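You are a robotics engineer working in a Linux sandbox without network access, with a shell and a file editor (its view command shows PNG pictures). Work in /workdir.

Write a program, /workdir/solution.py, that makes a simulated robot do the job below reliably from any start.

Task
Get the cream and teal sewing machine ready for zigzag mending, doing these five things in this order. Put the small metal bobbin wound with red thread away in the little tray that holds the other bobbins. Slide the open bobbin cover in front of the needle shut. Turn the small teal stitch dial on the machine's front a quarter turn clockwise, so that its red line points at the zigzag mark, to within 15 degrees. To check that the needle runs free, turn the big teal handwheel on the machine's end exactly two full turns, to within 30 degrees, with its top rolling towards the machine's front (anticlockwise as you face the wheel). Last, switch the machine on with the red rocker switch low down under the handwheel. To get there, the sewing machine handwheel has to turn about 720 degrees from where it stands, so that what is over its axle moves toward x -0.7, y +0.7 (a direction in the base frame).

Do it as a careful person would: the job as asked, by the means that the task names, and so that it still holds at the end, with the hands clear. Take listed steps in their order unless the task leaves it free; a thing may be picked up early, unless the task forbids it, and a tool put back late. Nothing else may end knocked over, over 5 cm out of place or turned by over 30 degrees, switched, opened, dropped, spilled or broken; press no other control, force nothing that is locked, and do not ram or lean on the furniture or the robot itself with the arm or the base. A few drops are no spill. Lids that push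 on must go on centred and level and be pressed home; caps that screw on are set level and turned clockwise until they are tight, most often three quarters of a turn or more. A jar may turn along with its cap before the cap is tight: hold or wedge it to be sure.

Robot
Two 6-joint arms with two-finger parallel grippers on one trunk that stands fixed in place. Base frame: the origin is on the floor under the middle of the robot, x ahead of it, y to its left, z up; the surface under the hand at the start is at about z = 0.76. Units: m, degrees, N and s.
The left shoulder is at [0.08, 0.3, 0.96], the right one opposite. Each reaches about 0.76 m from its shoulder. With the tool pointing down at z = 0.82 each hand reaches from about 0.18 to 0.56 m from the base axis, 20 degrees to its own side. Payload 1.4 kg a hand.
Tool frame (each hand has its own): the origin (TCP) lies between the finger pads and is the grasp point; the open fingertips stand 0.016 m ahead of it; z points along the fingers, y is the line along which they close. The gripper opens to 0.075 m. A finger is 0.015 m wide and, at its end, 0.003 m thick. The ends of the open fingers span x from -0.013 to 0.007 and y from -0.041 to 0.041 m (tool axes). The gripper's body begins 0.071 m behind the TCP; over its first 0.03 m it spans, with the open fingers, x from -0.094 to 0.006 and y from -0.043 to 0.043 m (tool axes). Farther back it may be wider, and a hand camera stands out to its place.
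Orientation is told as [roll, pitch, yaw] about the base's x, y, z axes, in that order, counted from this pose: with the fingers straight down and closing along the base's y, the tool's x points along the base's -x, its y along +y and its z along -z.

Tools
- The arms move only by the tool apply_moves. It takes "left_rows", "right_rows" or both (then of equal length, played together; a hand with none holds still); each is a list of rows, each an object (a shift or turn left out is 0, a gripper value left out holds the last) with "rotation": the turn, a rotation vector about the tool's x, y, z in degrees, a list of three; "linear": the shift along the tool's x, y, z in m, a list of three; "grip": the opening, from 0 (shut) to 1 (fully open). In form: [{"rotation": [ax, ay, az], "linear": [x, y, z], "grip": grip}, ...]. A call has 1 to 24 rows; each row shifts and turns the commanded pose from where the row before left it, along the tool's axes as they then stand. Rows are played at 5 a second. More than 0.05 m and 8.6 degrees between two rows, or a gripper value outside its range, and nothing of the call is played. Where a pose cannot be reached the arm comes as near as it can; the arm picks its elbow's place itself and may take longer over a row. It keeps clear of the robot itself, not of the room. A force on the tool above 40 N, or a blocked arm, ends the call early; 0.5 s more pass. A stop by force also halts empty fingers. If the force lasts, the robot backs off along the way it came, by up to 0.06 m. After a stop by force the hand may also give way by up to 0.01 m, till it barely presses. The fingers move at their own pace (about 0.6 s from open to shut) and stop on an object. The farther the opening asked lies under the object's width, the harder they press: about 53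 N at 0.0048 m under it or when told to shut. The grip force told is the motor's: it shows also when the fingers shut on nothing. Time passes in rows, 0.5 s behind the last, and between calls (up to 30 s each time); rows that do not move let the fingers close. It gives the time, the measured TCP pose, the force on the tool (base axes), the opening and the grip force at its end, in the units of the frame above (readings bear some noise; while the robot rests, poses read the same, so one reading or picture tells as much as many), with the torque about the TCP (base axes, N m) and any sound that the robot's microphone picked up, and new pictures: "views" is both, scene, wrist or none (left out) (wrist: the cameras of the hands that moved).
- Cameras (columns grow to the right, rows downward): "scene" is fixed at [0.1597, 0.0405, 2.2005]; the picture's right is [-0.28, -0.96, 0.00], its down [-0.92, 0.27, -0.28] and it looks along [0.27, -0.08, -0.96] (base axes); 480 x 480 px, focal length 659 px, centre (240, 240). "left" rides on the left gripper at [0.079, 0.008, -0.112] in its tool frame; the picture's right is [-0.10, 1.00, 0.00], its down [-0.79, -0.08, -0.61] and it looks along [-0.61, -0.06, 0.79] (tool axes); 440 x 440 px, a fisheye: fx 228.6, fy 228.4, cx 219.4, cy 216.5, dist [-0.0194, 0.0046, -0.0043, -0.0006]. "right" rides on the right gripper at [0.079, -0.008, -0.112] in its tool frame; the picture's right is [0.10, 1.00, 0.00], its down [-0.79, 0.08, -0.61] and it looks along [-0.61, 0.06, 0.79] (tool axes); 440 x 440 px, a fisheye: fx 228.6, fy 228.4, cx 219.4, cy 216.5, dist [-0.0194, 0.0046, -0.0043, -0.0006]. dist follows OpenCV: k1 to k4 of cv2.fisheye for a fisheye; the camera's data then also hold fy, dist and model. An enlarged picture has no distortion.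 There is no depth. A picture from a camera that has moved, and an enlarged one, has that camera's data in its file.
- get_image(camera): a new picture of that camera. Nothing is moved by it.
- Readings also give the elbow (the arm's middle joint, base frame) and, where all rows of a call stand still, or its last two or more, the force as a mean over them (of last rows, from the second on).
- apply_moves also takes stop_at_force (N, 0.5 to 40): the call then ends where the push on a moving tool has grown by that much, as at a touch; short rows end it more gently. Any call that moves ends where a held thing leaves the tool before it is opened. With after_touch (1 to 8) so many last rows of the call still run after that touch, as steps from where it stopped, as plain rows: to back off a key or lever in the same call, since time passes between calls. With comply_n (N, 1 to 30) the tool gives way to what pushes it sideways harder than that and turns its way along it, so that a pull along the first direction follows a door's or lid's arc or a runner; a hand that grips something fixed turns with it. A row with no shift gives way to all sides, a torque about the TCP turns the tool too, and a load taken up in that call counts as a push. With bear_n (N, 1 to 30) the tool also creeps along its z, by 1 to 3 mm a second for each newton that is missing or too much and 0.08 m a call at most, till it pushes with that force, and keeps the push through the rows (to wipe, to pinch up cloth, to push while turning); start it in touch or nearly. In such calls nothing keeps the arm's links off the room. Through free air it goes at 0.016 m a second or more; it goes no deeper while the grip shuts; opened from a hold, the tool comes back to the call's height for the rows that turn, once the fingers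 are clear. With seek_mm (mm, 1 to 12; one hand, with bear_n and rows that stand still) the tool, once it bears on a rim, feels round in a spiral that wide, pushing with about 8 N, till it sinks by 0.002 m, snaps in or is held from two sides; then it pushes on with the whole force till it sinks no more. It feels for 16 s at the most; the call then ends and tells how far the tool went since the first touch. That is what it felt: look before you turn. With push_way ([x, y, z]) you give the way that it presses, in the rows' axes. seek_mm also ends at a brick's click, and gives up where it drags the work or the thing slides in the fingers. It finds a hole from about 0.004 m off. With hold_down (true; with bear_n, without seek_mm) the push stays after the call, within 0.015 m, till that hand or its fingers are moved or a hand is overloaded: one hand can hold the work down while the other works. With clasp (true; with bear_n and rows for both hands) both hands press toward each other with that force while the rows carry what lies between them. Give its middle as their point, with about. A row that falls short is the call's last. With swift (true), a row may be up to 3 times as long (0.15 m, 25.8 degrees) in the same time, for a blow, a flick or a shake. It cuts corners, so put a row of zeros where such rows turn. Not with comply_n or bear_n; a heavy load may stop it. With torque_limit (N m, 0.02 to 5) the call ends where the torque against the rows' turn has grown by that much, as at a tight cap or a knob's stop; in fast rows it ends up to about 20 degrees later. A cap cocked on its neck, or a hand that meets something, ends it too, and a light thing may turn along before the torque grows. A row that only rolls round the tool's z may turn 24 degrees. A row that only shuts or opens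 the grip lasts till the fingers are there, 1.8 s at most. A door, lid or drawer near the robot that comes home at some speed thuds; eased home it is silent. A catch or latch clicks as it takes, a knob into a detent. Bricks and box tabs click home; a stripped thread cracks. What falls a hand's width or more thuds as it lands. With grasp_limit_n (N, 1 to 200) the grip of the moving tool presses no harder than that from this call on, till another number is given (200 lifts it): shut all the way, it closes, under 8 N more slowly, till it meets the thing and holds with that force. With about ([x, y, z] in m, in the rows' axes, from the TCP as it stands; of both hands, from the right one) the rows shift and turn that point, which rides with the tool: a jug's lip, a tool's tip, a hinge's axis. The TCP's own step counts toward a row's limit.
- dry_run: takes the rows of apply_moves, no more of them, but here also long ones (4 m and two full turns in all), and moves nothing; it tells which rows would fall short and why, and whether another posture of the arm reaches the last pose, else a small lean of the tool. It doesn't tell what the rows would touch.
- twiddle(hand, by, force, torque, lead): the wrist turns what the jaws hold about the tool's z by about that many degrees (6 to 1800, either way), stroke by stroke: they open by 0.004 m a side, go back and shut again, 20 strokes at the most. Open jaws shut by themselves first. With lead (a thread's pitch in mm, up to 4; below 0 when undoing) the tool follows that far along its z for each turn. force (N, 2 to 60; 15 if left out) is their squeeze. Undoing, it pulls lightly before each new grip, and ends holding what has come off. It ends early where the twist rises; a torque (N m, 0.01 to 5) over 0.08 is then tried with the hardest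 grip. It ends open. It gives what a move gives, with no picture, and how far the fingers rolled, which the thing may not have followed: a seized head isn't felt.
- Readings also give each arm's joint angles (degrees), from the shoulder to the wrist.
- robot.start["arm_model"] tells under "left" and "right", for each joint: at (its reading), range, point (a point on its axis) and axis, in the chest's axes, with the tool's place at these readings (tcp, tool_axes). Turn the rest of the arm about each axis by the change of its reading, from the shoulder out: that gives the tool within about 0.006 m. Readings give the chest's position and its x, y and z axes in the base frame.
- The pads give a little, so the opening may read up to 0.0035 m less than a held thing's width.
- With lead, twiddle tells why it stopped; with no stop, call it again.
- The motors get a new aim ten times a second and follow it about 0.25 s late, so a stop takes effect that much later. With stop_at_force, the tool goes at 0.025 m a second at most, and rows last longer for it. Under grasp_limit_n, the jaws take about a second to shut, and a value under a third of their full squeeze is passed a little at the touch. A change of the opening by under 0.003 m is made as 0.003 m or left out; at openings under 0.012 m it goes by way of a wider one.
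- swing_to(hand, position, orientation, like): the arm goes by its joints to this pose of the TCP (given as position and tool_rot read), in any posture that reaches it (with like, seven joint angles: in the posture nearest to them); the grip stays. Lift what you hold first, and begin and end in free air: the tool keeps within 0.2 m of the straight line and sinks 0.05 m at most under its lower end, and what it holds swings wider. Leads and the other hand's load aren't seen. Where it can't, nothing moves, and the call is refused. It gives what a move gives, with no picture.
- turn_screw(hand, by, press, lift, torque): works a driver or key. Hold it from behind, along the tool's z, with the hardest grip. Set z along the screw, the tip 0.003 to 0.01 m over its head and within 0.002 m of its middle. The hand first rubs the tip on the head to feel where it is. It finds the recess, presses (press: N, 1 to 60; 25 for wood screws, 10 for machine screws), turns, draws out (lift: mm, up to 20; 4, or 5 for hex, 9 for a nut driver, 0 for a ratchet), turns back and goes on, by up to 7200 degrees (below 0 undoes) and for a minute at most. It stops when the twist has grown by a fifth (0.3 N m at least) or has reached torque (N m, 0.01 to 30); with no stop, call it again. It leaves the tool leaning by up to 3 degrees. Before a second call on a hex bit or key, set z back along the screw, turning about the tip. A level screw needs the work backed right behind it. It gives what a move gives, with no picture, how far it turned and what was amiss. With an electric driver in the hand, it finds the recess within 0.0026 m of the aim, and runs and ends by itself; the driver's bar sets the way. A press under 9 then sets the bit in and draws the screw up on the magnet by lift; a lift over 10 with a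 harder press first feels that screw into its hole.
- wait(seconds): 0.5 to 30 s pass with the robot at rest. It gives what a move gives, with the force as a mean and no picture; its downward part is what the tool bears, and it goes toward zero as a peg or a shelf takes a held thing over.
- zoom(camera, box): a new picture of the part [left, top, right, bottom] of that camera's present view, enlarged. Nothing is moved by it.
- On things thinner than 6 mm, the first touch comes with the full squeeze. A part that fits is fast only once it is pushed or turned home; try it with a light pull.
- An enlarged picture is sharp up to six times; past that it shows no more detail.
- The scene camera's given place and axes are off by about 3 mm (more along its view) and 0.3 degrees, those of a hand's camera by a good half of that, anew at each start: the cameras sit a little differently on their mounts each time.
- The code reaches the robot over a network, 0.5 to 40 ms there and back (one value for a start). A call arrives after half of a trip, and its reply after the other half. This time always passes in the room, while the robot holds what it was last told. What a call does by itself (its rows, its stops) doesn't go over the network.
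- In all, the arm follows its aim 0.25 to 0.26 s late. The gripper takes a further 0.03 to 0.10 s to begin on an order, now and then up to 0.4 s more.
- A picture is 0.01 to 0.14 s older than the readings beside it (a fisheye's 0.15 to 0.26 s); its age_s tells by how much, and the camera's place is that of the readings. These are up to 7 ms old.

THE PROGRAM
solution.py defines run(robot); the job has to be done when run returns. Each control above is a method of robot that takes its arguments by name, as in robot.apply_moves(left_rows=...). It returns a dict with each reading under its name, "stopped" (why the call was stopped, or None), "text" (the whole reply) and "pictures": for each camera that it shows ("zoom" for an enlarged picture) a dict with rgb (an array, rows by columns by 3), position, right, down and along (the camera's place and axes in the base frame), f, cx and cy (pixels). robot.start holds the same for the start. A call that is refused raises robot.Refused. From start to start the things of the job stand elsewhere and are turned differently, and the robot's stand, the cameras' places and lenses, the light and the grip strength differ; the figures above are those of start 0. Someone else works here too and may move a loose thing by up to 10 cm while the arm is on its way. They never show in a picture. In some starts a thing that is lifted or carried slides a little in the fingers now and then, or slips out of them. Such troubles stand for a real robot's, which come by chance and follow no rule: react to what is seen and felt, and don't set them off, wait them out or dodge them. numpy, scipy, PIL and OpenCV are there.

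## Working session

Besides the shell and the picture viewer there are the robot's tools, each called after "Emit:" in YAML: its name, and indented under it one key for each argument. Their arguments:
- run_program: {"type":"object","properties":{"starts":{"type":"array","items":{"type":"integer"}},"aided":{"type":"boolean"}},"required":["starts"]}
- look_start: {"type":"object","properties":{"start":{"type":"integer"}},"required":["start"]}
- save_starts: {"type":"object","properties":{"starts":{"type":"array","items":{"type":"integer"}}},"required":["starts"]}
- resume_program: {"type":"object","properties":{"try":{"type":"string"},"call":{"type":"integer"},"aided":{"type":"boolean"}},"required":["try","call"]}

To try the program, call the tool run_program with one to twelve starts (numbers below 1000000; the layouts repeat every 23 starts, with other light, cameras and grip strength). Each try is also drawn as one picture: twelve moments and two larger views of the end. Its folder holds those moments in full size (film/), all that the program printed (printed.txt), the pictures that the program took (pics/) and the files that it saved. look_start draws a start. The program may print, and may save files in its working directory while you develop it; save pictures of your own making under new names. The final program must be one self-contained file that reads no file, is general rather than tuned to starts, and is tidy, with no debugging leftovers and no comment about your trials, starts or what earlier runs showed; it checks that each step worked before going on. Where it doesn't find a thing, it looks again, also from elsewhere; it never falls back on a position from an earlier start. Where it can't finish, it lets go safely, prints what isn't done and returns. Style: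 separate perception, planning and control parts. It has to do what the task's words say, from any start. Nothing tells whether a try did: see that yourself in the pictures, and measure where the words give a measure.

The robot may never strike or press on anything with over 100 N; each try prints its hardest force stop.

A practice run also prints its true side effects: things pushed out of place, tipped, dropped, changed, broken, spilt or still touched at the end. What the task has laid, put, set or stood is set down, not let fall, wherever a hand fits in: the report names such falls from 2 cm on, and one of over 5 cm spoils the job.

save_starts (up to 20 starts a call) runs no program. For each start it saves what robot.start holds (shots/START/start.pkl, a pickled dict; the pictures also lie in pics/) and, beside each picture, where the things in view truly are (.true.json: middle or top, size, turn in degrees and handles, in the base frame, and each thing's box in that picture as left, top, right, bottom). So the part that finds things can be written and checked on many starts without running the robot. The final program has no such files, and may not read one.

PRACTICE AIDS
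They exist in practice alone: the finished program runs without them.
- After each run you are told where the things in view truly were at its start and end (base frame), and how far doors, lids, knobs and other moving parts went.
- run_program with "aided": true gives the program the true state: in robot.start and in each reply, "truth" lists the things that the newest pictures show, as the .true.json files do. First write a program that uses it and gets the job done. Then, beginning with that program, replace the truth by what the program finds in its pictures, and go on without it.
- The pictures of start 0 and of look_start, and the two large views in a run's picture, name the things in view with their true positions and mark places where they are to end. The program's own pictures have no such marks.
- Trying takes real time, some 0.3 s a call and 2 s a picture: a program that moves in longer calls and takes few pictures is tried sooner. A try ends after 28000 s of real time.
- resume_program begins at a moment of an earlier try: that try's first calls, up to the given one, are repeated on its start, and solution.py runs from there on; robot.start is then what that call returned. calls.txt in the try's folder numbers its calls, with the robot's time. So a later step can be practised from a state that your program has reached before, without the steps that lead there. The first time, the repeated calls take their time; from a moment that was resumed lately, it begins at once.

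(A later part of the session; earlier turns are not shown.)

```bash
cd /workdir; mkdir -p dev view; cat > dev/sheet.py <<'E'
import pickle, numpy as np, cv2, json
from PIL import Image
ims=[]
for s in range(23):
    st=pickle.load(open(f'shots/{s}/start.pkl','rb'))
    im=st['pictures']['scene']['rgb'].copy()
    cv2.putText(im,str(s),(5,25),0,0.9,(255,255,0),2)
    ims.append(im)
ims.append(ims[0]*0)
for k in range(2):
    rows=[np.hstack(ims[k*12+i*4:k*12+i*4+4]) for i in range(3)]
    Image.fromarray(np.vstack(rows)).save(f'view/sheet{k}.png')
for s in range(23):
    st=pickle.load(open(f'shots/{s}/start.pkl','rb'))
    T=json.load(open(f'shots/{s}/pics/000_scene.true.json'))['things']
    print('---',s, st['pictures']['scene']['position'], st['pictures']['scene']['f'], st['left_position'], st['right_position'], st['chest position'])
    for t in T:
        if 'sewing machine' in t['name']: print('  ',t['name'][15:],t['centre'],t['handles'],t['axis'],t['now'],t['shut_open'])
        elif 'bobbin' in t['name']: print('  ',t['name'],t.get('centre',t.get('top')),t['size'],t['yaw'])
E
python3 dev/sheet.py
```

```text
--- 0 [0.1597 0.0405 2.2005] 659.4 [0.3944, 0.3016, 0.8935] [0.3967, -0.3023, 0.8842] [0.0, -0.0002, 0.96]
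   bobbin [0.569, 0.117, 0.766] [0.021, 0.021, 0.012] 166.0
   bobbin tray [0.665, 0.212, 0.763] [0.132, 0.072] 135.0
   bobbin cover [0.73, 0.104, 0.837] [[0.717, 0.117, 0.834]] [-0.71, 0.71, 0.0] 0.042 [0.0, 0.042]
   stitch dial [0.563, -0.129, 0.96] [[0.561, -0.127, 0.96]] [0.71, -0.71, 0.0] 0.0 [0.0, 180.0]
   handwheel [0.572, -0.234, 1.0] [[0.571, -0.235, 1.0]] [-0.71, -0.71, 0.0] -0.0 [0.0, 360.0]
   power switch [0.563, -0.215, 0.805] [[0.561, -0.217, 0.794]] [-0.71, 0.71, 0.0] -7.0 [-7.0, 7.0]
   bobbin [0.614, 0.234, 0.77] [0.021, 0.021, 0.012] 45.0
   bobbin [0.643, 0.262, 0.77] [0.021, 0.021, 0.012] 45.0
--- 1 [ 0.5587 -0.5079  1.6659] 627.6 [0.397, 0.3012, 0.885] [0.3972, -0.3005, 0.8842] [0.0, -0.0002, 0.9598]
   bobbin [0.396, 0.276, 0.766] [0.021, 0.021, 0.012] 170.0
   bobbin tray [0.37, 0.37, 0.763] [0.132, 0.072] 180.0
   bobbin cover [0.493, 0.34, 0.837] [[0.474, 0.34, 0.834]] [-1.0, 0.0, 0.0] 0.042 [0.0, 0.042]
   stitch dial [0.54, 0.057, 0.96] [[0.536, 0.057, 0.96]] [1.0, 0.0, 0.0] 0.0 [0.0, 180.0]
   handwheel [0.62, -0.012, 1.0] [[0.62, -0.013, 1.0]] [0.0, -1.0, 0.0] -0.0 [0.0, 360.0]
   power switch [0.6, -0.004, 0.805] [[0.6, -0.007, 0.794]] [-1.0, 0.0, 0.0] -7.0 [-7.0, 7.0]
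   bobbin [0.387, 0.35, 0.77] [0.021, 0.021, 0.012] 90.0
   bobbin [0.421, 0.35, 0.77] [0.021, 0.021, 0.012] 90.0
   bobbin tray [0.37, 0.37, 0.766] [0.15, 0.09, 0.012] 180.0
   bobbin [0.387, 0.39, 0.77] [0.021, 0.021, 0.012] 90.0
   bobbin [0.421, 0.39, 0.77] [0.021, 0.021, 0.012] 90.0
   bobbin [0.319, 0.35, 0.77] [0.021, 0.021, 0.012] 90.0
   bobbin [0.353, 0.39, 0.77] [0.021, 0.021, 0.012] 90.0
   bobbin [0.319, 0.39, 0.77] [0.021, 0.021, 0.012] 90.0
--- 2 [ 0.1946 -0.122   1.8065] 548.4 [0.3976, 0.2979, 0.885] [0.396, -0.3025, 0.8841] [0.0002, 0.0, 0.9598]
   bobbin [0.493, 0.232, 0.766] [0.021, 0.021, 0.012] -172.0
   bobbin tray [0.47, 0.32, 0.763] [0.132, 0.072] 180.0
   bobbin cover [0.593, 0.29, 0.837] [[0.574, 0.29, 0.834]] [-1.0, 0.0, 0.0] 0.042 [0.0, 0.042]
   stitch dial [0.64, 0.007, 0.96] [[0.636, 0.007, 0.96]] [1.0, 0.0, 0.0] 0.0 [0.0, 180.0]
   handwheel [0.72, -0.062, 1.0] [[0.72, -0.063, 1.0]] [0.0, -1.0, 0.0] -0.0 [0.0, 360.0]
   power switch [0.7, -0.054, 0.805] [[0.7, -0.057, 0.794]] [-1.0, 0.0, 0.0] -7.0 [-7.0, 7.0]
   bobbin [0.419, 0.3, 0.77] [0.021, 0.021, 0.012] 90.0
   bobbin [0.419, 0.34, 0.77] [0.021, 0.021, 0.012] 90.0
   bobbin [0.453, 0.34, 0.77] [0.021, 0.021, 0.012] 90.0
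   bobbin tray [0.47, 0.32, 0.766] [0.15, 0.09, 0.012] 180.0
   bobbin [0.487, 0.3, 0.77] [0.021, 0.021, 0.012] 90.0
   bobbin [0.487, 0.34, 0.77] [0.021, 0.021, 0.012] 90.0
   bobbin [0.521, 0.3, 0.77] [0.021, 0.021, 0.012] 90.0
   bobbin [0.521, 0.34, 0.77] [0.021, 0.021, 0.012] 90.0
--- 3 [ 0.4347 -0.3952  2.1578] 659.4 [0.3988, 0.2985, 0.8852] [0.3973, -0.3004, 0.8846] [-0.0001, 0.0, 0.9602]
   bobbin [0.694, 0.218, 0.766] [0.021, 0.021, 0.012] -83.0
   bobbin tray [0.735, 0.283, 0.763] [0.132, 0.072] 135.0
   bobbin cover [0.801, 0.175, 0.837] [[0.788, 0.188, 0.834]] [-0.71, 0.71, 0.0] 0.042 [0.0, 0.042]
   stitch dial [0.634, -0.059, 0.96] [[0.631, -0.056, 0.96]] [0.71, -0.71, 0.0] 0.0 [0.0, 180.0]
   handwheel [0.642, -0.164, 1.0] [[0.642, -0.164, 1.0]] [-0.71, -0.71, 0.0] -0.0 [0.0, 360.0]
   power switch [0.633, -0.145, 0.805] [[0.632, -0.146, 0.794]] [-0.71, 0.71, 0.0] -7.0 [-7.0, 7.0]
   bobbin [0.685, 0.305, 0.77] [0.021, 0.021, 0.012] 45.0
   bobbin [0.713, 0.333, 0.77] [0.021, 0.021, 0.012] 45.0
--- 4 [ 0.1694 -0.0374  1.8392] 556.0 [0.3967, 0.2998, 0.8855] [0.3985, -0.3, 0.8844] [0.0, -0.0001, 0.9603]
   bobbin [0.6, 0.107, 0.766] [0.021, 0.021, 0.012] -54.0
   bobbin tray [0.665, 0.212, 0.763] [0.132, 0.072] 135.0
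   bobbin cover [0.73, 0.104, 0.837] [[0.717, 0.117, 0.834]] [-0.71, 0.71, 0.0] 0.042 [0.0, 0.042]
   stitch dial [0.563, -0.129, 0.96] [[0.561, -0.127, 0.96]] [0.71, -0.71, 0.0] 0.0 [0.0, 180.0]
   handwheel [0.572, -0.234, 1.0] [[0.571, -0.235, 1.0]] [-0.71, -0.71, 0.0] -0.0 [0.0, 360.0]
   power switch [0.563, -0.215, 0.805] [[0.561, -0.217, 0.794]] [-0.71, 0.71, 0.0] -7.0 [-7.0, 7.0]
   bobbin [0.614, 0.234, 0.77] [0.021, 0.021, 0.012] 45.0
   bobbin [0.643, 0.262, 0.77] [0.021, 0.021, 0.012] 45.0
--- 5 [ 0.341  -0.304   2.1799] 659.4 [0.3984, 0.2966, 0.8857] [0.3942, -0.3033, 0.8843] [0.0, -0.0001, 0.9601]
   bobbin [0.69, 0.219, 0.766] [0.021, 0.021, 0.012] -10.0
   bobbin tray [0.735, 0.283, 0.763] [0.132, 0.072] 135.0
   bobbin cover [0.801, 0.175, 0.837] [[0.788, 0.188, 0.834]] [-0.71, 0.71, 0.0] 0.042 [0.0, 0.042]
   stitch dial [0.634, -0.059, 0.96] [[0.631, -0.056, 0.96]] [0.71, -0.71, 0.0] 0.0 [0.0, 180.0]
   handwheel [0.642, -0.164, 1.0] [[0.642, -0.164, 1.0]] [-0.71, -0.71, 0.0] -0.0 [0.0, 360.0]
   power switch [0.633, -0.145, 0.805] [[0.632, -0.146, 0.794]] [-0.71, 0.71, 0.0] -7.0 [-7.0, 7.0]
   bobbin [0.685, 0.305, 0.77] [0.021, 0.021, 0.012] 45.0
   bobbin [0.713, 0.333, 0.77] [0.021, 0.021, 0.012] 45.0
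--- 6 [ 0.2168 -0.0862  1.8319] 532.7 [0.3973, 0.3026, 0.8855] [0.3991, -0.3009, 0.8847] [0.0001, -0.0001, 0.96]
   bobbin [0.677, 0.192, 0.766] [0.021, 0.021, 0.012] 66.0
   bobbin tray [0.735, 0.283, 0.763] [0.132, 0.072] 135.0
   bobbin cover [0.801, 0.175, 0.837] [[0.788, 0.188, 0.834]] [-0.71, 0.71, 0.0] 0.042 [0.0, 0.042]
   stitch dial [0.634, -0.059, 0.96] [[0.631, -0.056, 0.96]] [0.71, -0.71, 0.0] 0.0 [0.0, 180.0]
   handwheel [0.642, -0.164, 1.0] [[0.642, -0.164, 1.0]] [-0.71, -0.71, 0.0] -0.0 [0.0, 360.0]
   power switch [0.633, -0.145, 0.805] [[0.632, -0.146, 0.794]] [-0.71, 0.71, 0.0] -7.0 [-7.0, 7.0]
   bobbin [0.685, 0.305, 0.77] [0.021, 0.021, 0.012] 45.0
   bobbin [0.713, 0.333, 0.77] [0.021, 0.021, 0.012] 45.0
--- 7 [0.2305 0.1397 2.2425] 659.4 [0.4, 0.2993, 0.8852] [0.3986, -0.2979, 0.8845] [0.0, -0.0001, 0.9599]
   bobbin [0.419, 0.303, 0.766] [0.021, 0.021, 0.012] 108.0
   bobbin tray [0.42, 0.42, 0.763] [0.132, 0.072] 180.0
   bobbin cover [0.543, 0.39, 0.837] [[0.524, 0.39, 0.834]] [-1.0, 0.0, 0.0] 0.042 [0.0, 0.042]
   stitch dial [0.59, 0.107, 0.96] [[0.586, 0.107, 0.96]] [1.0, 0.0, 0.0] 0.0 [0.0, 180.0]
   handwheel [0.67, 0.038, 1.0] [[0.67, 0.037, 1.0]] [0.0, -1.0, 0.0] -0.0 [0.0, 360.0]
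   power switch [0.65, 0.046, 0.805] [[0.65, 0.043, 0.794]] [-1.0, 0.0, 0.0] -7.0 [-7.0, 7.0]
   bobbin [0.369, 0.4, 0.77] [0.021, 0.021, 0.012] 90.0
   bobbin [0.437, 0.4, 0.77] [0.021, 0.021, 0.012] 90.0
   bobbin [0.471, 0.4, 0.77] [0.021, 0.021, 0.012] 90.0
   bobbin tray [0.42, 0.42, 0.766] [0.15, 0.09, 0.012] 180.0
   bobbin [0.403, 0.44, 0.77] [0.021, 0.021, 0.012] 90.0
   bobbin [0.369, 0.44, 0.77] [0.021, 0.021, 0.012] 90.0
   bobbin [0.437, 0.44, 0.77] [0.021, 0.021, 0.012] 90.0
   bobbin [0.471, 0.44, 0.77] [0.021, 0.021, 0.012] 90.0
--- 8 [ 0.4335 -0.3377  1.7933] 507.9 [0.393, 0.2979, 0.8899] [0.3961, -0.3025, 0.8843] [-0.0001, 0.0002, 0.9599]
   bobbin [0.426, 0.121, 0.766] [0.021, 0.021, 0.012] -13.0
   bobbin tray [0.42, 0.22, 0.763] [0.132, 0.072] 180.0
   bobbin cover [0.543, 0.19, 0.837] [[0.524, 0.19, 0.834]] [-1.0, 0.0, 0.0] 0.042 [0.0, 0.042]
   stitch dial [0.59, -0.093, 0.96] [[0.586, -0.093, 0.96]] [1.0, 0.0, 0.0] 0.0 [0.0, 180.0]
   handwheel [0.67, -0.162, 1.0] [[0.67, -0.163, 1.0]] [0.0, -1.0, 0.0] -0.0 [0.0, 360.0]
   power switch [0.65, -0.154, 0.805] [[0.65, -0.157, 0.794]] [-1.0, 0.0, 0.0] -7.0 [-7.0, 7.0]
   bobbin [0.403, 0.24, 0.77] [0.021, 0.021, 0.012] 90.0
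   bobbin [0.369, 0.24, 0.77] [0.021, 0.021, 0.012] 90.0
   bobbin [0.437, 0.24, 0.77] [0.021, 0.021, 0.012] 90.0
   bobbin tray [0.42, 0.22, 0.766] [0.15, 0.09, 0.012] 180.0
   bobbin [0.471, 0.24, 0.77] [0.021, 0.021, 0.012] 90.0
   bobbin [0.369, 0.2, 0.77] [0.021, 0.021, 0.012] 90.0
   bobbin [0.437, 0.2, 0.77] [0.021, 0.021, 0.012] 90.0
--- 9 [ 0.5231 -0.0989  1.8595] 519.2 [0.3979, 0.2997, 0.8856] [0.3988, -0.301, 0.8845] [0.0002, 0.0001, 0.96]
   bobbin [0.544, 0.181, 0.766] [0.021, 0.021, 0.012] -101.0
   bobbin tray [0.52, 0.32, 0.763] [0.132, 0.072] 180.0
   bobbin cover [0.643, 0.29, 0.837] [[0.624, 0.29, 0.834]] [-1.0, 0.0, 0.0] 0.042 [0.0, 0.042]
   stitch dial [0.69, 0.007, 0.96] [[0.686, 0.007, 0.96]] [1.0, 0.0, 0.0] 0.0 [0.0, 180.0]
   handwheel [0.77, -0.062, 1.0] [[0.77, -0.063, 1.0]] [0.0, -1.0, 0.0] -0.0 [0.0, 360.0]
   power switch [0.75, -0.054, 0.805] [[0.75, -0.057, 0.794]] [-1.0, 0.0, 0.0] -7.0 [-7.0, 7.0]
   bobbin [0.469, 0.3, 0.77] [0.021, 0.021, 0.012] 90.0
   bobbin [0.469, 0.34, 0.77] [0.021, 0.021, 0.012] 90.0
   bobbin [0.503, 0.34, 0.77] [0.021, 0.021, 0.012] 90.0
   bobbin tray [0.52, 0.32, 0.766] [0.15, 0.09, 0.012] 180.0
   bobbin [0.537, 0.3, 0.77] [0.021, 0.021, 0.012] 90.0
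   bobbin [0.537, 0.34, 0.77] [0.021, 0.021, 0.012] 90.0
   bobbin [0.571, 0.3, 0.77] [0.021, 0.021, 0.012] 90.0
   bobbin [0.571, 0.34, 0.77] [0.021, 0.021, 0.012] 90.0
--- 10 [ 0.4039 -0.1528  1.863 ] 521.5 [0.3936, 0.3009, 0.8914] [0.3972, -0.2996, 0.8844] [0.0, 0.0001, 0.9599]
   bobbin [0.471, 0.262, 0.766] [0.021, 0.021, 0.012] -166.0
   bobbin tray [0.47, 0.37, 0.763] [0.132, 0.072] 180.0
   bobbin cover [0.593, 0.34, 0.837] [[0.574, 0.34, 0.834]] [-1.0, 0.0, 0.0] 0.042 [0.0, 0.042]
   stitch dial [0.64, 0.057, 0.96] [[0.636, 0.057, 0.96]] [1.0, 0.0, 0.0] 0.0 [0.0, 180.0]
   handwheel [0.72, -0.012, 1.0] [[0.72, -0.013, 1.0]] [0.0, -1.0, 0.0] -0.0 [0.0, 360.0]
   power switch [0.7, -0.004, 0.805] [[0.7, -0.007, 0.794]] [-1.0, 0.0, 0.0] -7.0 [-7.0, 7.0]
   bobbin [0.419, 0.35, 0.77] [0.021, 0.021, 0.012] 90.0
   bobbin [0.419, 0.39, 0.77] [0.021, 0.021, 0.012] 90.0
   bobbin [0.487, 0.35, 0.77] [0.021, 0.021, 0.012] 90.0
   bobbin [0.453, 0.39, 0.77] [0.021, 0.021, 0.012] 90.0
   bobbin tray [0.47, 0.37, 0.766] [0.15, 0.09, 0.012] 180.0
   bobbin [0.487, 0.39, 0.77] [0.021, 0.021, 0.012] 90.0
   bobbin [0.521, 0.35, 0.77] [0.021, 0.021, 0.012] 90.0
   bobbin [0.521, 0.39, 0.77] [0.021, 0.021, 0.012] 90.0
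--- 11 [ 0.4279 -0.3787  2.1616] 659.4 [0.3973, 0.3006, 0.8842] [0.3972, -0.3011, 0.8844] [0.0001, 0.0, 0.9601]
   bobbin [0.674, 0.216, 0.766] [0.021, 0.021, 0.012] -119.0
   bobbin tray [0.735, 0.283, 0.763] [0.132, 0.072] 135.0
   bobbin cover [0.801, 0.175, 0.837] [[0.788, 0.188, 0.834]] [-0.71, 0.71, 0.0] 0.042 [0.0, 0.042]
   stitch dial [0.634, -0.059, 0.96] [[0.631, -0.056, 0.96]] [0.71, -0.71, 0.0] 0.0 [0.0, 180.0]
   handwheel [0.642, -0.164, 1.0] [[0.642, -0.164, 1.0]] [-0.71, -0.71, 0.0] -0.0 [0.0, 360.0]
   power switch [0.633, -0.145, 0.805] [[0.632, -0.146, 0.794]] [-0.71, 0.71, 0.0] -7.0 [-7.0, 7.0]
   bobbin [0.685, 0.305, 0.77] [0.021, 0.021, 0.012] 45.0
   bobbin [0.713, 0.333, 0.77] [0.021, 0.021, 0.012] 45.0
--- 12 [ 0.4756 -0.1826  1.8434] 502.4 [0.3992, 0.303, 0.8852] [0.3991, -0.3026, 0.8842] [0.0, 0.0001, 0.9601]
   bobbin [0.53, 0.213, 0.766] [0.021, 0.021, 0.012] -133.0
   bobbin tray [0.52, 0.32, 0.763] [0.132, 0.072] 180.0
   bobbin cover [0.643, 0.29, 0.837] [[0.624, 0.29, 0.834]] [-1.0, 0.0, 0.0] 0.042 [0.0, 0.042]
   stitch dial [0.69, 0.007, 0.96] [[0.686, 0.007, 0.96]] [1.0, 0.0, 0.0] 0.0 [0.0, 180.0]
   handwheel [0.77, -0.062, 1.0] [[0.77, -0.063, 1.0]] [0.0, -1.0, 0.0] -0.0 [0.0, 360.0]
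   power switch [0.75, -0.054, 0.805] [[0.75, -0.057, 0.794]] [-1.0, 0.0, 0.0] -7.0 [-7.0, 7.0]
   bobbin [0.469, 0.3, 0.77] [0.021, 0.021, 0.012] 90.0
   bobbin [0.469, 0.34, 0.77] [0.021, 0.021, 0.012] 90.0
   bobbin [0.503, 0.34, 0.77] [0.021, 0.021, 0.012] 90.0
   bobbin tray [0.52, 0.32, 0.766] [0.15, 0.09, 0.012] 180.0
   bobbin [0.537, 0.3, 0.77] [0.021, 0.021, 0.012] 90.0
   bobbin [0.537, 0.34, 0.77] [0.021, 0.021, 0.012] 90.0
   bobbin [0.571, 0.3, 0.77] [0.021, 0.021, 0.012] 90.0
   bobbin [0.571, 0.34, 0.77] [0.021, 0.021, 0.012] 90.0
--- 13 [ 0.3856 -0.2163  1.8165] 468.4 [0.3965, 0.2972, 0.8849] [0.3962, -0.3005, 0.8843] [0.0001, 0.0, 0.9599]
   bobbin [0.485, 0.19, 0.766] [0.021, 0.021, 0.012] -73.0
   bobbin tray [0.47, 0.27, 0.763] [0.132, 0.072] 180.0
   bobbin cover [0.593, 0.24, 0.837] [[0.574, 0.24, 0.834]] [-1.0, 0.0, 0.0] 0.042 [0.0, 0.042]
   stitch dial [0.64, -0.043, 0.96] [[0.636, -0.043, 0.96]] [1.0, 0.0, 0.0] 0.0 [0.0, 180.0]
   handwheel [0.72, -0.112, 1.0] [[0.72, -0.113, 1.0]] [0.0, -1.0, 0.0] -0.0 [0.0, 360.0]
   power switch [0.7, -0.104, 0.805] [[0.7, -0.107, 0.794]] [-1.0, 0.0, 0.0] -7.0 [-7.0, 7.0]
   bobbin [0.419, 0.29, 0.77] [0.021, 0.021, 0.012] 90.0
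   bobbin [0.419, 0.25, 0.77] [0.021, 0.021, 0.012] 90.0
   bobbin [0.453, 0.29, 0.77] [0.021, 0.021, 0.012] 90.0
   bobbin tray [0.47, 0.27, 0.766] [0.15, 0.09, 0.012] 180.0
   bobbin [0.487, 0.29, 0.77] [0.021, 0.021, 0.012] 90.0
   bobbin [0.487, 0.25, 0.77] [0.021, 0.021, 0.012] 90.0
   bobbin [0.521, 0.29, 0.77] [0.021, 0.021, 0.012] 90.0
   bobbin [0.521, 0.25, 0.77] [0.021, 0.021, 0.012] 90.0
--- 14 [ 0.7153 -0.1399  1.8363] 610.8 [0.3972, 0.3027, 0.886] [0.3976, -0.2996, 0.8853] [-0.0002, -0.0001, 0.9601]
   bobbin [0.445, 0.311, 0.766] [0.021, 0.021, 0.012] -7.0
   bobbin tray [0.42, 0.42, 0.763] [0.132, 0.072] 180.0
   bobbin cover [0.543, 0.39, 0.837] [[0.524, 0.39, 0.834]] [-1.0, 0.0, 0.0] 0.042 [0.0, 0.042]
   stitch dial [0.59, 0.107, 0.96] [[0.586, 0.107, 0.96]] [1.0, 0.0, 0.0] 0.0 [0.0, 180.0]
   handwheel [0.67, 0.038, 1.0] [[0.67, 0.037, 1.0]] [0.0, -1.0, 0.0] -0.0 [0.0, 360.0]
   power switch [0.65, 0.046, 0.805] [[0.65, 0.043, 0.794]] [-1.0, 0.0, 0.0] -7.0 [-7.0, 7.0]
   bobbin [0.369, 0.4, 0.77] [0.021, 0.021, 0.012] 90.0
   bobbin [0.437, 0.4, 0.77] [0.021, 0.021, 0.012] 90.0
   bobbin [0.471, 0.4, 0.77] [0.021, 0.021, 0.012] 90.0
   bobbin tray [0.42, 0.42, 0.766] [0.15, 0.09, 0.012] 180.0
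   bobbin [0.403, 0.44, 0.77] [0.021, 0.021, 0.012] 90.0
   bobbin [0.369, 0.44, 0.77] [0.021, 0.021, 0.012] 90.0
   bobbin [0.437, 0.44, 0.77] [0.021, 0.021, 0.012] 90.0
   bobbin [0.471, 0.44, 0.77] [0.021, 0.021, 0.012] 90.0
--- 15 [0.3066 0.086  1.8698] 533.3 [0.3985, 0.3028, 0.8872] [0.395, -0.3004, 0.8854] [0.0001, 0.0002, 0.9601]
   bobbin [0.676, 0.192, 0.766] [0.021, 0.021, 0.012] 83.0
   bobbin tray [0.735, 0.283, 0.763] [0.132, 0.072] 135.0
   bobbin cover [0.801, 0.175, 0.837] [[0.788, 0.188, 0.834]] [-0.71, 0.71, 0.0] 0.042 [0.0, 0.042]
   stitch dial [0.634, -0.059, 0.96] [[0.631, -0.056, 0.96]] [0.71, -0.71, 0.0] 0.0 [0.0, 180.0]
   handwheel [0.642, -0.164, 1.0] [[0.642, -0.164, 1.0]] [-0.71, -0.71, 0.0] -0.0 [0.0, 360.0]
   power switch [0.633, -0.145, 0.805] [[0.632, -0.146, 0.794]] [-0.71, 0.71, 0.0] -7.0 [-7.0, 7.0]
   bobbin [0.685, 0.305, 0.77] [0.021, 0.021, 0.012] 45.0
   bobbin [0.713, 0.333, 0.77] [0.021, 0.021, 0.012] 45.0
--- 16 [ 0.3458 -0.0695  1.8711] 546.1 [0.3972, 0.2999, 0.8847] [0.3972, -0.2978, 0.8842] [0.0001, -0.0, 0.96]
   bobbin [0.47, 0.237, 0.766] [0.021, 0.021, 0.012] 105.0
   bobbin tray [0.47, 0.37, 0.763] [0.132, 0.072] 180.0
   bobbin cover [0.593, 0.34, 0.837] [[0.574, 0.34, 0.834]] [-1.0, 0.0, 0.0] 0.042 [0.0, 0.042]
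   stitch dial [0.64, 0.057, 0.96] [[0.636, 0.057, 0.96]] [1.0, 0.0, 0.0] 0.0 [0.0, 180.0]
   handwheel [0.72, -0.012, 1.0] [[0.72, -0.013, 1.0]] [0.0, -1.0, 0.0] -0.0 [0.0, 360.0]
   power switch [0.7, -0.004, 0.805] [[0.7, -0.007, 0.794]] [-1.0, 0.0, 0.0] -7.0 [-7.0, 7.0]
   bobbin [0.419, 0.35, 0.77] [0.021, 0.021, 0.012] 90.0
   bobbin [0.419, 0.39, 0.77] [0.021, 0.021, 0.012] 90.0
   bobbin [0.487, 0.35, 0.77] [0.021, 0.021, 0.012] 90.0
   bobbin [0.453, 0.39, 0.77] [0.021, 0.021, 0.012] 90.0
   bobbin tray [0.47, 0.37, 0.766] [0.15, 0.09, 0.012] 180.0
   bobbin [0.487, 0.39, 0.77] [0.021, 0.021, 0.012] 90.0
   bobbin [0.521, 0.35, 0.77] [0.021, 0.021, 0.012] 90.0
   bobbin [0.521, 0.39, 0.77] [0.021, 0.021, 0.012] 90.0
--- 17 [ 0.1116 -0.1189  2.1645] 659.4 [0.3973, 0.2997, 0.8858] [0.398, -0.2983, 0.8843] [-0.0001, -0.0, 0.9601]
   bobbin [0.677, 0.192, 0.766] [0.021, 0.021, 0.012] -151.0
   bobbin tray [0.735, 0.283, 0.763] [0.132, 0.072] 135.0
   bobbin cover [0.801, 0.175, 0.837] [[0.788, 0.188, 0.834]] [-0.71, 0.71, 0.0] 0.042 [0.0, 0.042]
   stitch dial [0.634, -0.059, 0.96] [[0.631, -0.056, 0.96]] [0.71, -0.71, 0.0] 0.0 [0.0, 180.0]
   handwheel [0.642, -0.164, 1.0] [[0.642, -0.164, 1.0]] [-0.71, -0.71, 0.0] -0.0 [0.0, 360.0]
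   power switch [0.633, -0.145, 0.805] [[0.632, -0.146, 0.794]] [-0.71, 0.71, 0.0] -7.0 [-7.0, 7.0]
   bobbin [0.685, 0.305, 0.77] [0.021, 0.021, 0.012] 45.0
   bobbin [0.713, 0.333, 0.77] [0.021, 0.021, 0.012] 45.0
--- 18 [ 0.615  -0.2588  1.8158] 607.5 [0.3964, 0.3009, 0.8852] [0.3969, -0.2998, 0.8847] [0.0002, -0.0001, 0.96]
   bobbin [0.524, 0.19, 0.766] [0.021, 0.021, 0.012] 132.0
   bobbin tray [0.52, 0.32, 0.763] [0.132, 0.072] 180.0
   bobbin cover [0.643, 0.29, 0.837] [[0.624, 0.29, 0.834]] [-1.0, 0.0, 0.0] 0.042 [0.0, 0.042]
   stitch dial [0.69, 0.007, 0.96] [[0.686, 0.007, 0.96]] [1.0, 0.0, 0.0] 0.0 [0.0, 180.0]
   handwheel [0.77, -0.062, 1.0] [[0.77, -0.063, 1.0]] [0.0, -1.0, 0.0] -0.0 [0.0, 360.0]
   power switch [0.75, -0.054, 0.805] [[0.75, -0.057, 0.794]] [-1.0, 0.0, 0.0] -7.0 [-7.0, 7.0]
   bobbin [0.469, 0.3, 0.77] [0.021, 0.021, 0.012] 90.0
   bobbin [0.469, 0.34, 0.77] [0.021, 0.021, 0.012] 90.0
   bobbin [0.503, 0.34, 0.77] [0.021, 0.021, 0.012] 90.0
   bobbin tray [0.52, 0.32, 0.766] [0.15, 0.09, 0.012] 180.0
   bobbin [0.537, 0.3, 0.77] [0.021, 0.021, 0.012] 90.0
   bobbin [0.537, 0.34, 0.77] [0.021, 0.021, 0.012] 90.0
   bobbin [0.571, 0.3, 0.77] [0.021, 0.021, 0.012] 90.0
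   bobbin [0.571, 0.34, 0.77] [0.021, 0.021, 0.012] 90.0
--- 19 [ 0.2816 -0.0568  1.859 ] 545.6 [0.3936, 0.303, 0.8934] [0.3967, -0.2999, 0.8845] [0.0002, -0.0, 0.96]
   bobbin [0.699, 0.214, 0.766] [0.021, 0.021, 0.012] -37.0
   bobbin tray [0.735, 0.283, 0.763] [0.132, 0.072] 135.0
   bobbin cover [0.801, 0.175, 0.837] [[0.788, 0.188, 0.834]] [-0.71, 0.71, 0.0] 0.042 [0.0, 0.042]
   stitch dial [0.634, -0.059, 0.96] [[0.631, -0.056, 0.96]] [0.71, -0.71, 0.0] 0.0 [0.0, 180.0]
   handwheel [0.642, -0.164, 1.0] [[0.642, -0.164, 1.0]] [-0.71, -0.71, 0.0] -0.0 [0.0, 360.0]
   power switch [0.633, -0.145, 0.805] [[0.632, -0.146, 0.794]] [-0.71, 0.71, 0.0] -7.0 [-7.0, 7.0]
   bobbin [0.685, 0.305, 0.77] [0.021, 0.021, 0.012] 45.0
   bobbin [0.713, 0.333, 0.77] [0.021, 0.021, 0.012] 45.0
--- 20 [ 0.4673 -0.3945  2.1527] 659.4 [0.397, 0.2985, 0.8852] [0.3973, -0.3018, 0.8843] [0.0001, -0.0002, 0.96]
   bobbin [0.38, 0.231, 0.766] [0.021, 0.021, 0.012] -42.0
   bobbin tray [0.37, 0.37, 0.763] [0.132, 0.072] 180.0
   bobbin cover [0.493, 0.34, 0.837] [[0.474, 0.34, 0.834]] [-1.0, 0.0, 0.0] 0.042 [0.0, 0.042]
   stitch dial [0.54, 0.057, 0.96] [[0.536, 0.057, 0.96]] [1.0, 0.0, 0.0] 0.0 [0.0, 180.0]
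   handwheel [0.62, -0.012, 1.0] [[0.62, -0.013, 1.0]] [0.0, -1.0, 0.0] -0.0 [0.0, 360.0]
   power switch [0.6, -0.004, 0.805] [[0.6, -0.007, 0.794]] [-1.0, 0.0, 0.0] -7.0 [-7.0, 7.0]
   bobbin [0.387, 0.35, 0.77] [0.021, 0.021, 0.012] 90.0
   bobbin [0.421, 0.35, 0.77] [0.021, 0.021, 0.012] 90.0
   bobbin tray [0.37, 0.37, 0.766] [0.15, 0.09, 0.012] 180.0
   bobbin [0.387, 0.39, 0.77] [0.021, 0.021, 0.012] 90.0
   bobbin [0.319, 0.35, 0.77] [0.021, 0.021, 0.012] 90.0
   bobbin [0.421, 0.39, 0.77] [0.021, 0.021, 0.012] 90.0
   bobbin [0.353, 0.39, 0.77] [0.021, 0.021, 0.012] 90.0
   bobbin [0.319, 0.39, 0.77] [0.021, 0.021, 0.012] 90.0
--- 21 [ 0.5887 -0.5617  1.6141] 609.4 [0.3955, 0.2997, 0.8866] [0.3977, -0.2995, 0.8854] [-0.0001, -0.0001, 0.96]
   bobbin [0.443, 0.195, 0.766] [0.021, 0.021, 0.012] 89.0
   bobbin tray [0.42, 0.32, 0.763] [0.132, 0.072] 180.0
   bobbin cover [0.543, 0.29, 0.837] [[0.524, 0.29, 0.834]] [-1.0, 0.0, 0.0] 0.042 [0.0, 0.042]
   stitch dial [0.59, 0.007, 0.96] [[0.586, 0.007, 0.96]] [1.0, 0.0, 0.0] 0.0 [0.0, 180.0]
   handwheel [0.67, -0.062, 1.0] [[0.67, -0.063, 1.0]] [0.0, -1.0, 0.0] -0.0 [0.0, 360.0]
   power switch [0.65, -0.054, 0.805] [[0.65, -0.057, 0.794]] [-1.0, 0.0, 0.0] -7.0 [-7.0, 7.0]
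   bobbin [0.369, 0.3, 0.77] [0.021, 0.021, 0.012] 90.0
   bobbin [0.403, 0.34, 0.77] [0.021, 0.021, 0.012] 90.0
   bobbin [0.437, 0.3, 0.77] [0.021, 0.021, 0.012] 90.0
   bobbin [0.369, 0.34, 0.77] [0.021, 0.021, 0.012] 90.0
   bobbin tray [0.42, 0.32, 0.766] [0.15, 0.09, 0.012] 180.0
   bobbin [0.437, 0.34, 0.77] [0.021, 0.021, 0.012] 90.0
   bobbin [0.471, 0.3, 0.77] [0.021, 0.021, 0.012] 90.0
   bobbin [0.471, 0.34, 0.77] [0.021, 0.021, 0.012] 90.0
--- 22 [ 0.5631 -0.2743  1.7987] 592.0 [0.394, 0.2974, 0.8889] [0.3994, -0.301, 0.8854] [0.0002, -0.0002, 0.96]
   bobbin [0.494, 0.183, 0.766] [0.021, 0.021, 0.012] 67.0
   bobbin tray [0.47, 0.27, 0.763] [0.132, 0.072] 180.0
   bobbin cover [0.593, 0.24, 0.837] [[0.574, 0.24, 0.834]] [-1.0, 0.0, 0.0] 0.042 [0.0, 0.042]
   stitch dial [0.64, -0.043, 0.96] [[0.636, -0.043, 0.96]] [1.0, 0.0, 0.0] 0.0 [0.0, 180.0]
   handwheel [0.72, -0.112, 1.0] [[0.72, -0.113, 1.0]] [0.0, -1.0, 0.0] -0.0 [0.0, 360.0]
   power switch [0.7, -0.104, 0.805] [[0.7, -0.107, 0.794]] [-1.0, 0.0, 0.0] -7.0 [-7.0, 7.0]
   bobbin [0.419, 0.29, 0.77] [0.021, 0.021, 0.012] 90.0
   bobbin [0.419, 0.25, 0.77] [0.021, 0.021, 0.012] 90.0
   bobbin [0.453, 0.29, 0.77] [0.021, 0.021, 0.012] 90.0
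   bobbin tray [0.47, 0.27, 0.766] [0.15, 0.09, 0.012] 180.0
   bobbin [0.487, 0.29, 0.77] [0.021, 0.021, 0.012] 90.0
   bobbin [0.487, 0.25, 0.77] [0.021, 0.021, 0.012] 90.0
   bobbin [0.521, 0.29, 0.77] [0.021, 0.021, 0.012] 90.0
```

View /workdir/view/sheet0.png

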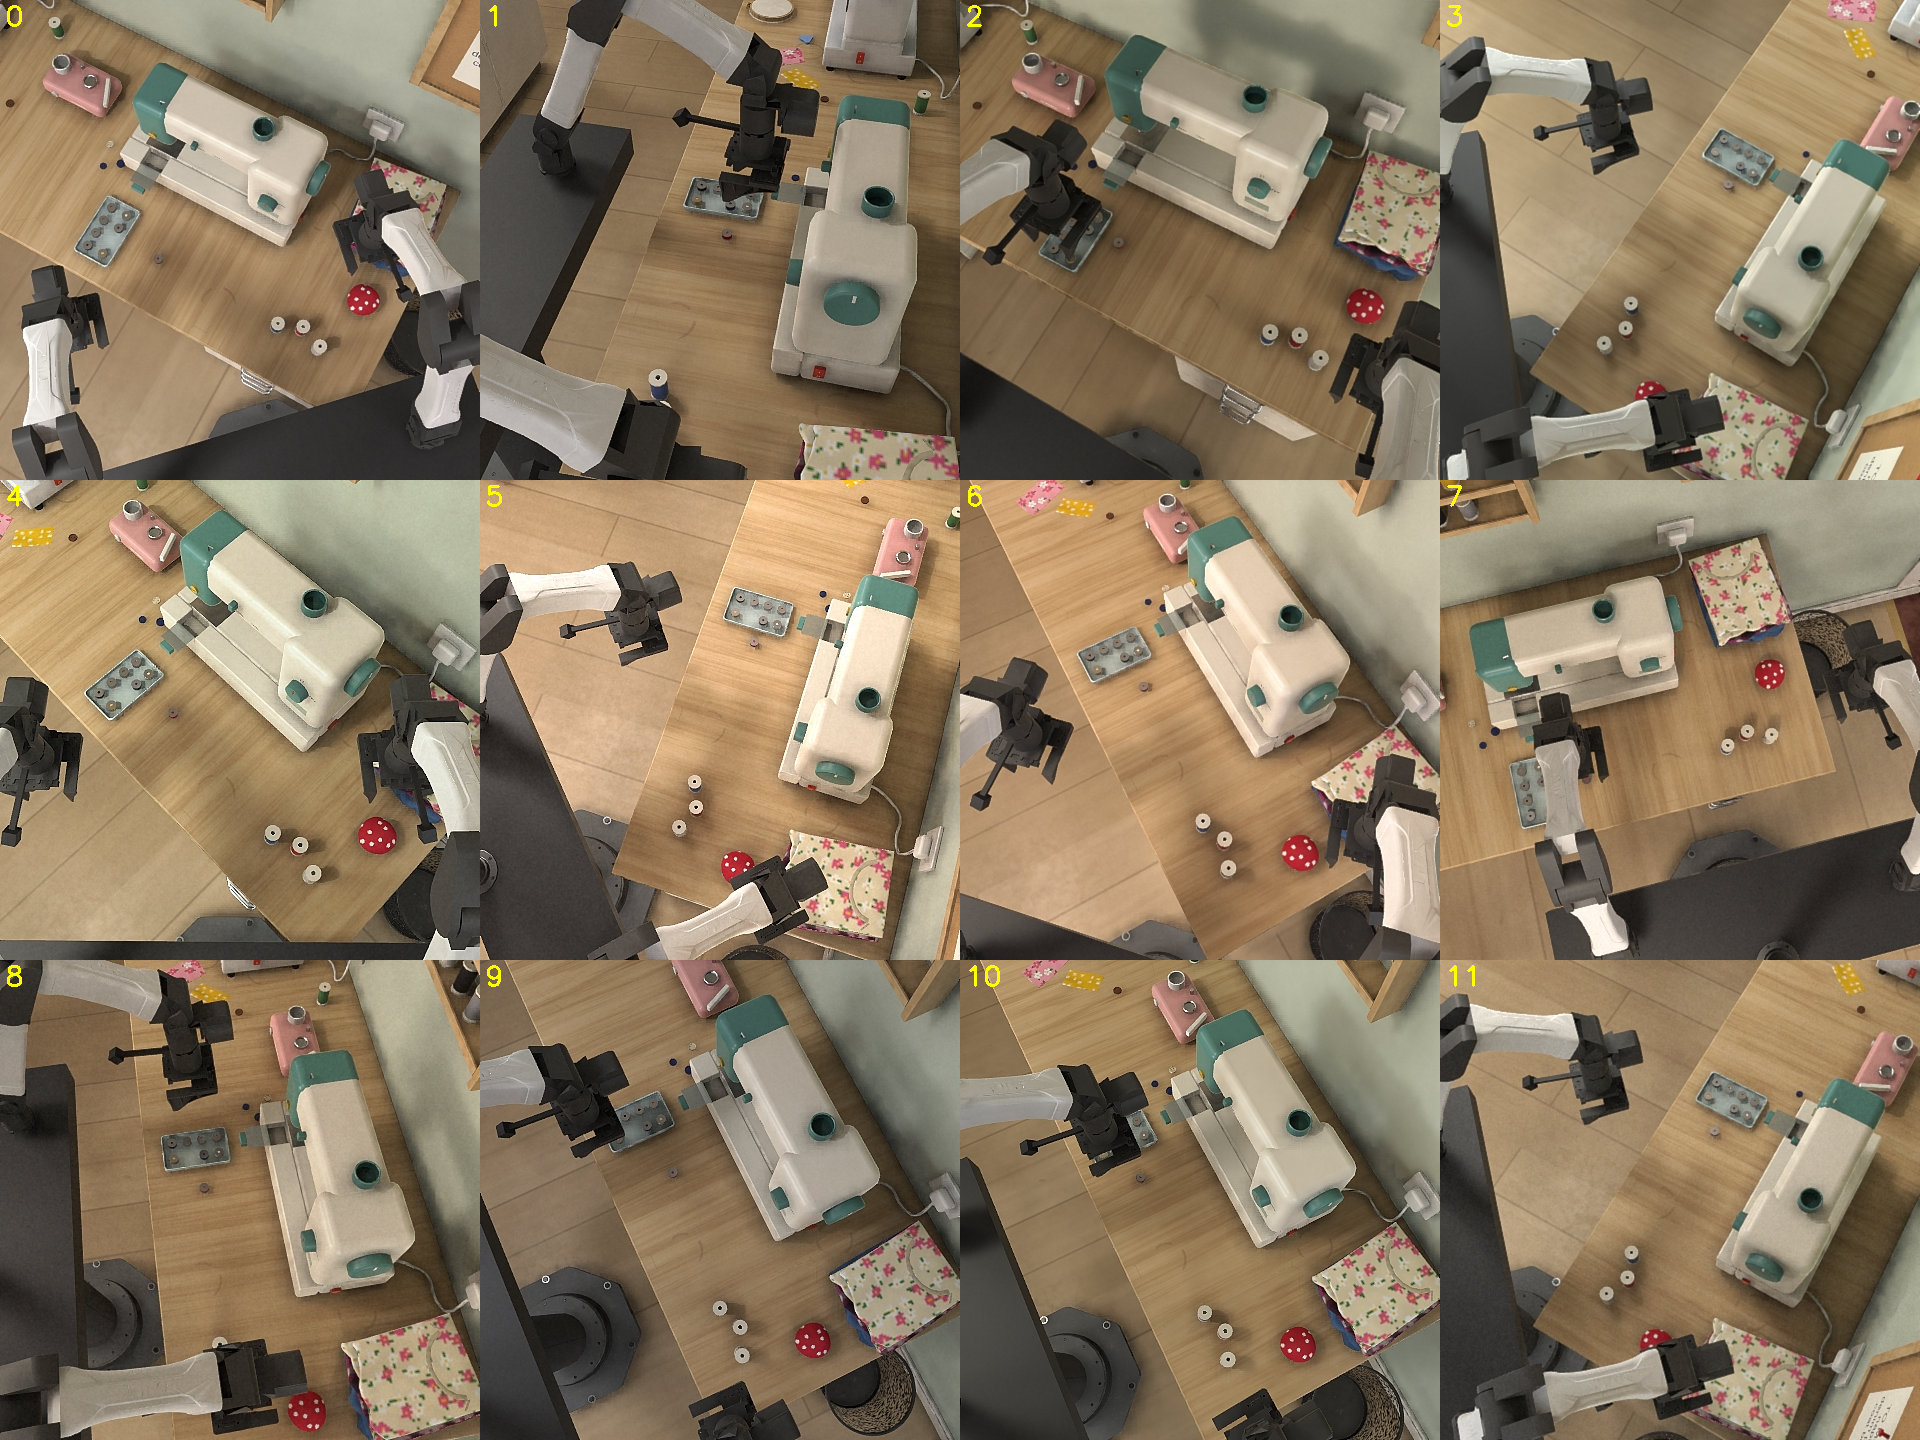

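View /workdir/view/sheet1.png

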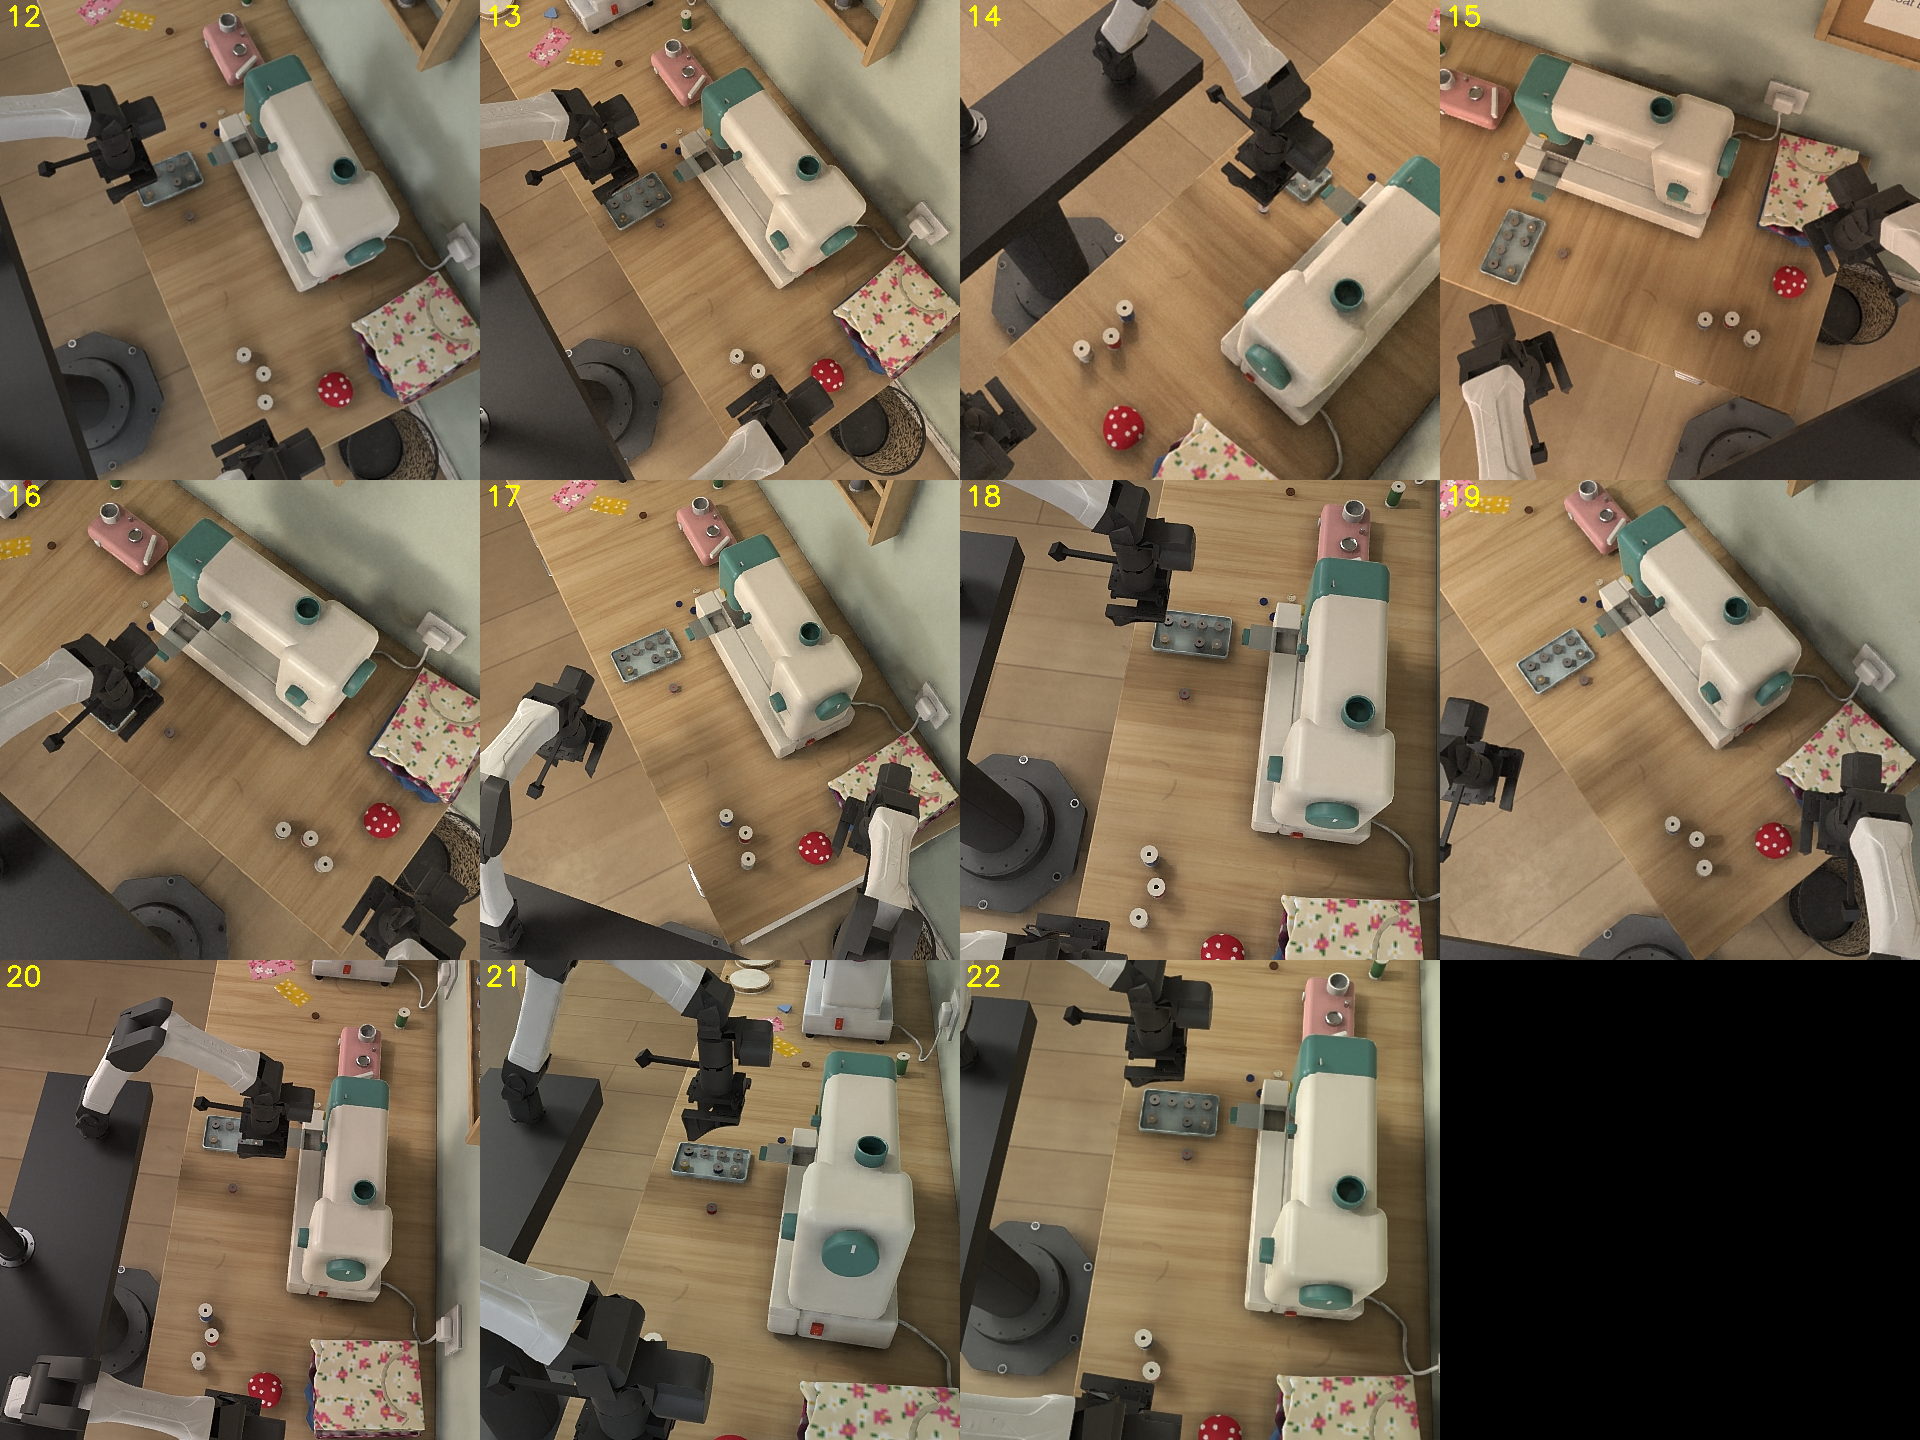

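```bash
cd /workdir; cat > solution.py <<'E'
import numpy as np, pickle, json
def proj(p,c):
    d=np.array(p)-c['position']
    return np.array([c['cx']+c['f']*d@c['right']/(d@c['along']), c['cy']+c['f']*d@c['down']/(d@c['along'])])
def run(robot):
    s=robot.start
    print(s.keys())
    c=s['pictures']['scene']
    print(json.dumps(s['truth'])[:3000])
    T=s['truth']
    for t in T:
        if 'sewing machine' in t['name'] or 'tray' in t['name'] or (t['name']=='bobbin' and t['centre'][2]<0.768):
            u=proj(t.get('centre',t.get('top')),c)
            h=40
            r=robot.zoom(camera='scene',box=[int(u[0]-h),int(u[1]-h),int(u[0]+h),int(u[1]+h)])
            z=r['pictures']['zoom']
            print(t['name'],r['text'],{k:(v if k!='rgb' else v.shape) for k,v in z.items()})
    r=robot.dry_run(right_rows=[dict(linear=[0,0,-0.2],rotation=[0,0,0]),dict(linear=[0,0,0],rotation=[0,60,0]),dict(linear=[0,0,0.6],rotation=[0,0,0])])
    print(r)
    r=robot.apply_moves(right_rows=[dict(linear=[0,0,-0.03])]*4,left_rows=[dict(linear=[0,0,-0.03])]*4,views='both')
    print({k:v for k,v in r.items() if k not in('pictures','truth')})
    r=robot.zoom(camera='left',box=[110,110,330,330])
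    z=r['pictures']['zoom']
    print(r['text'],{k:(v if k!='rgb' else v.shape) for k,v in z.items()})
    print([m for m in dir(robot) if not m.startswith('_')])
E
```

```text
(no output)
```

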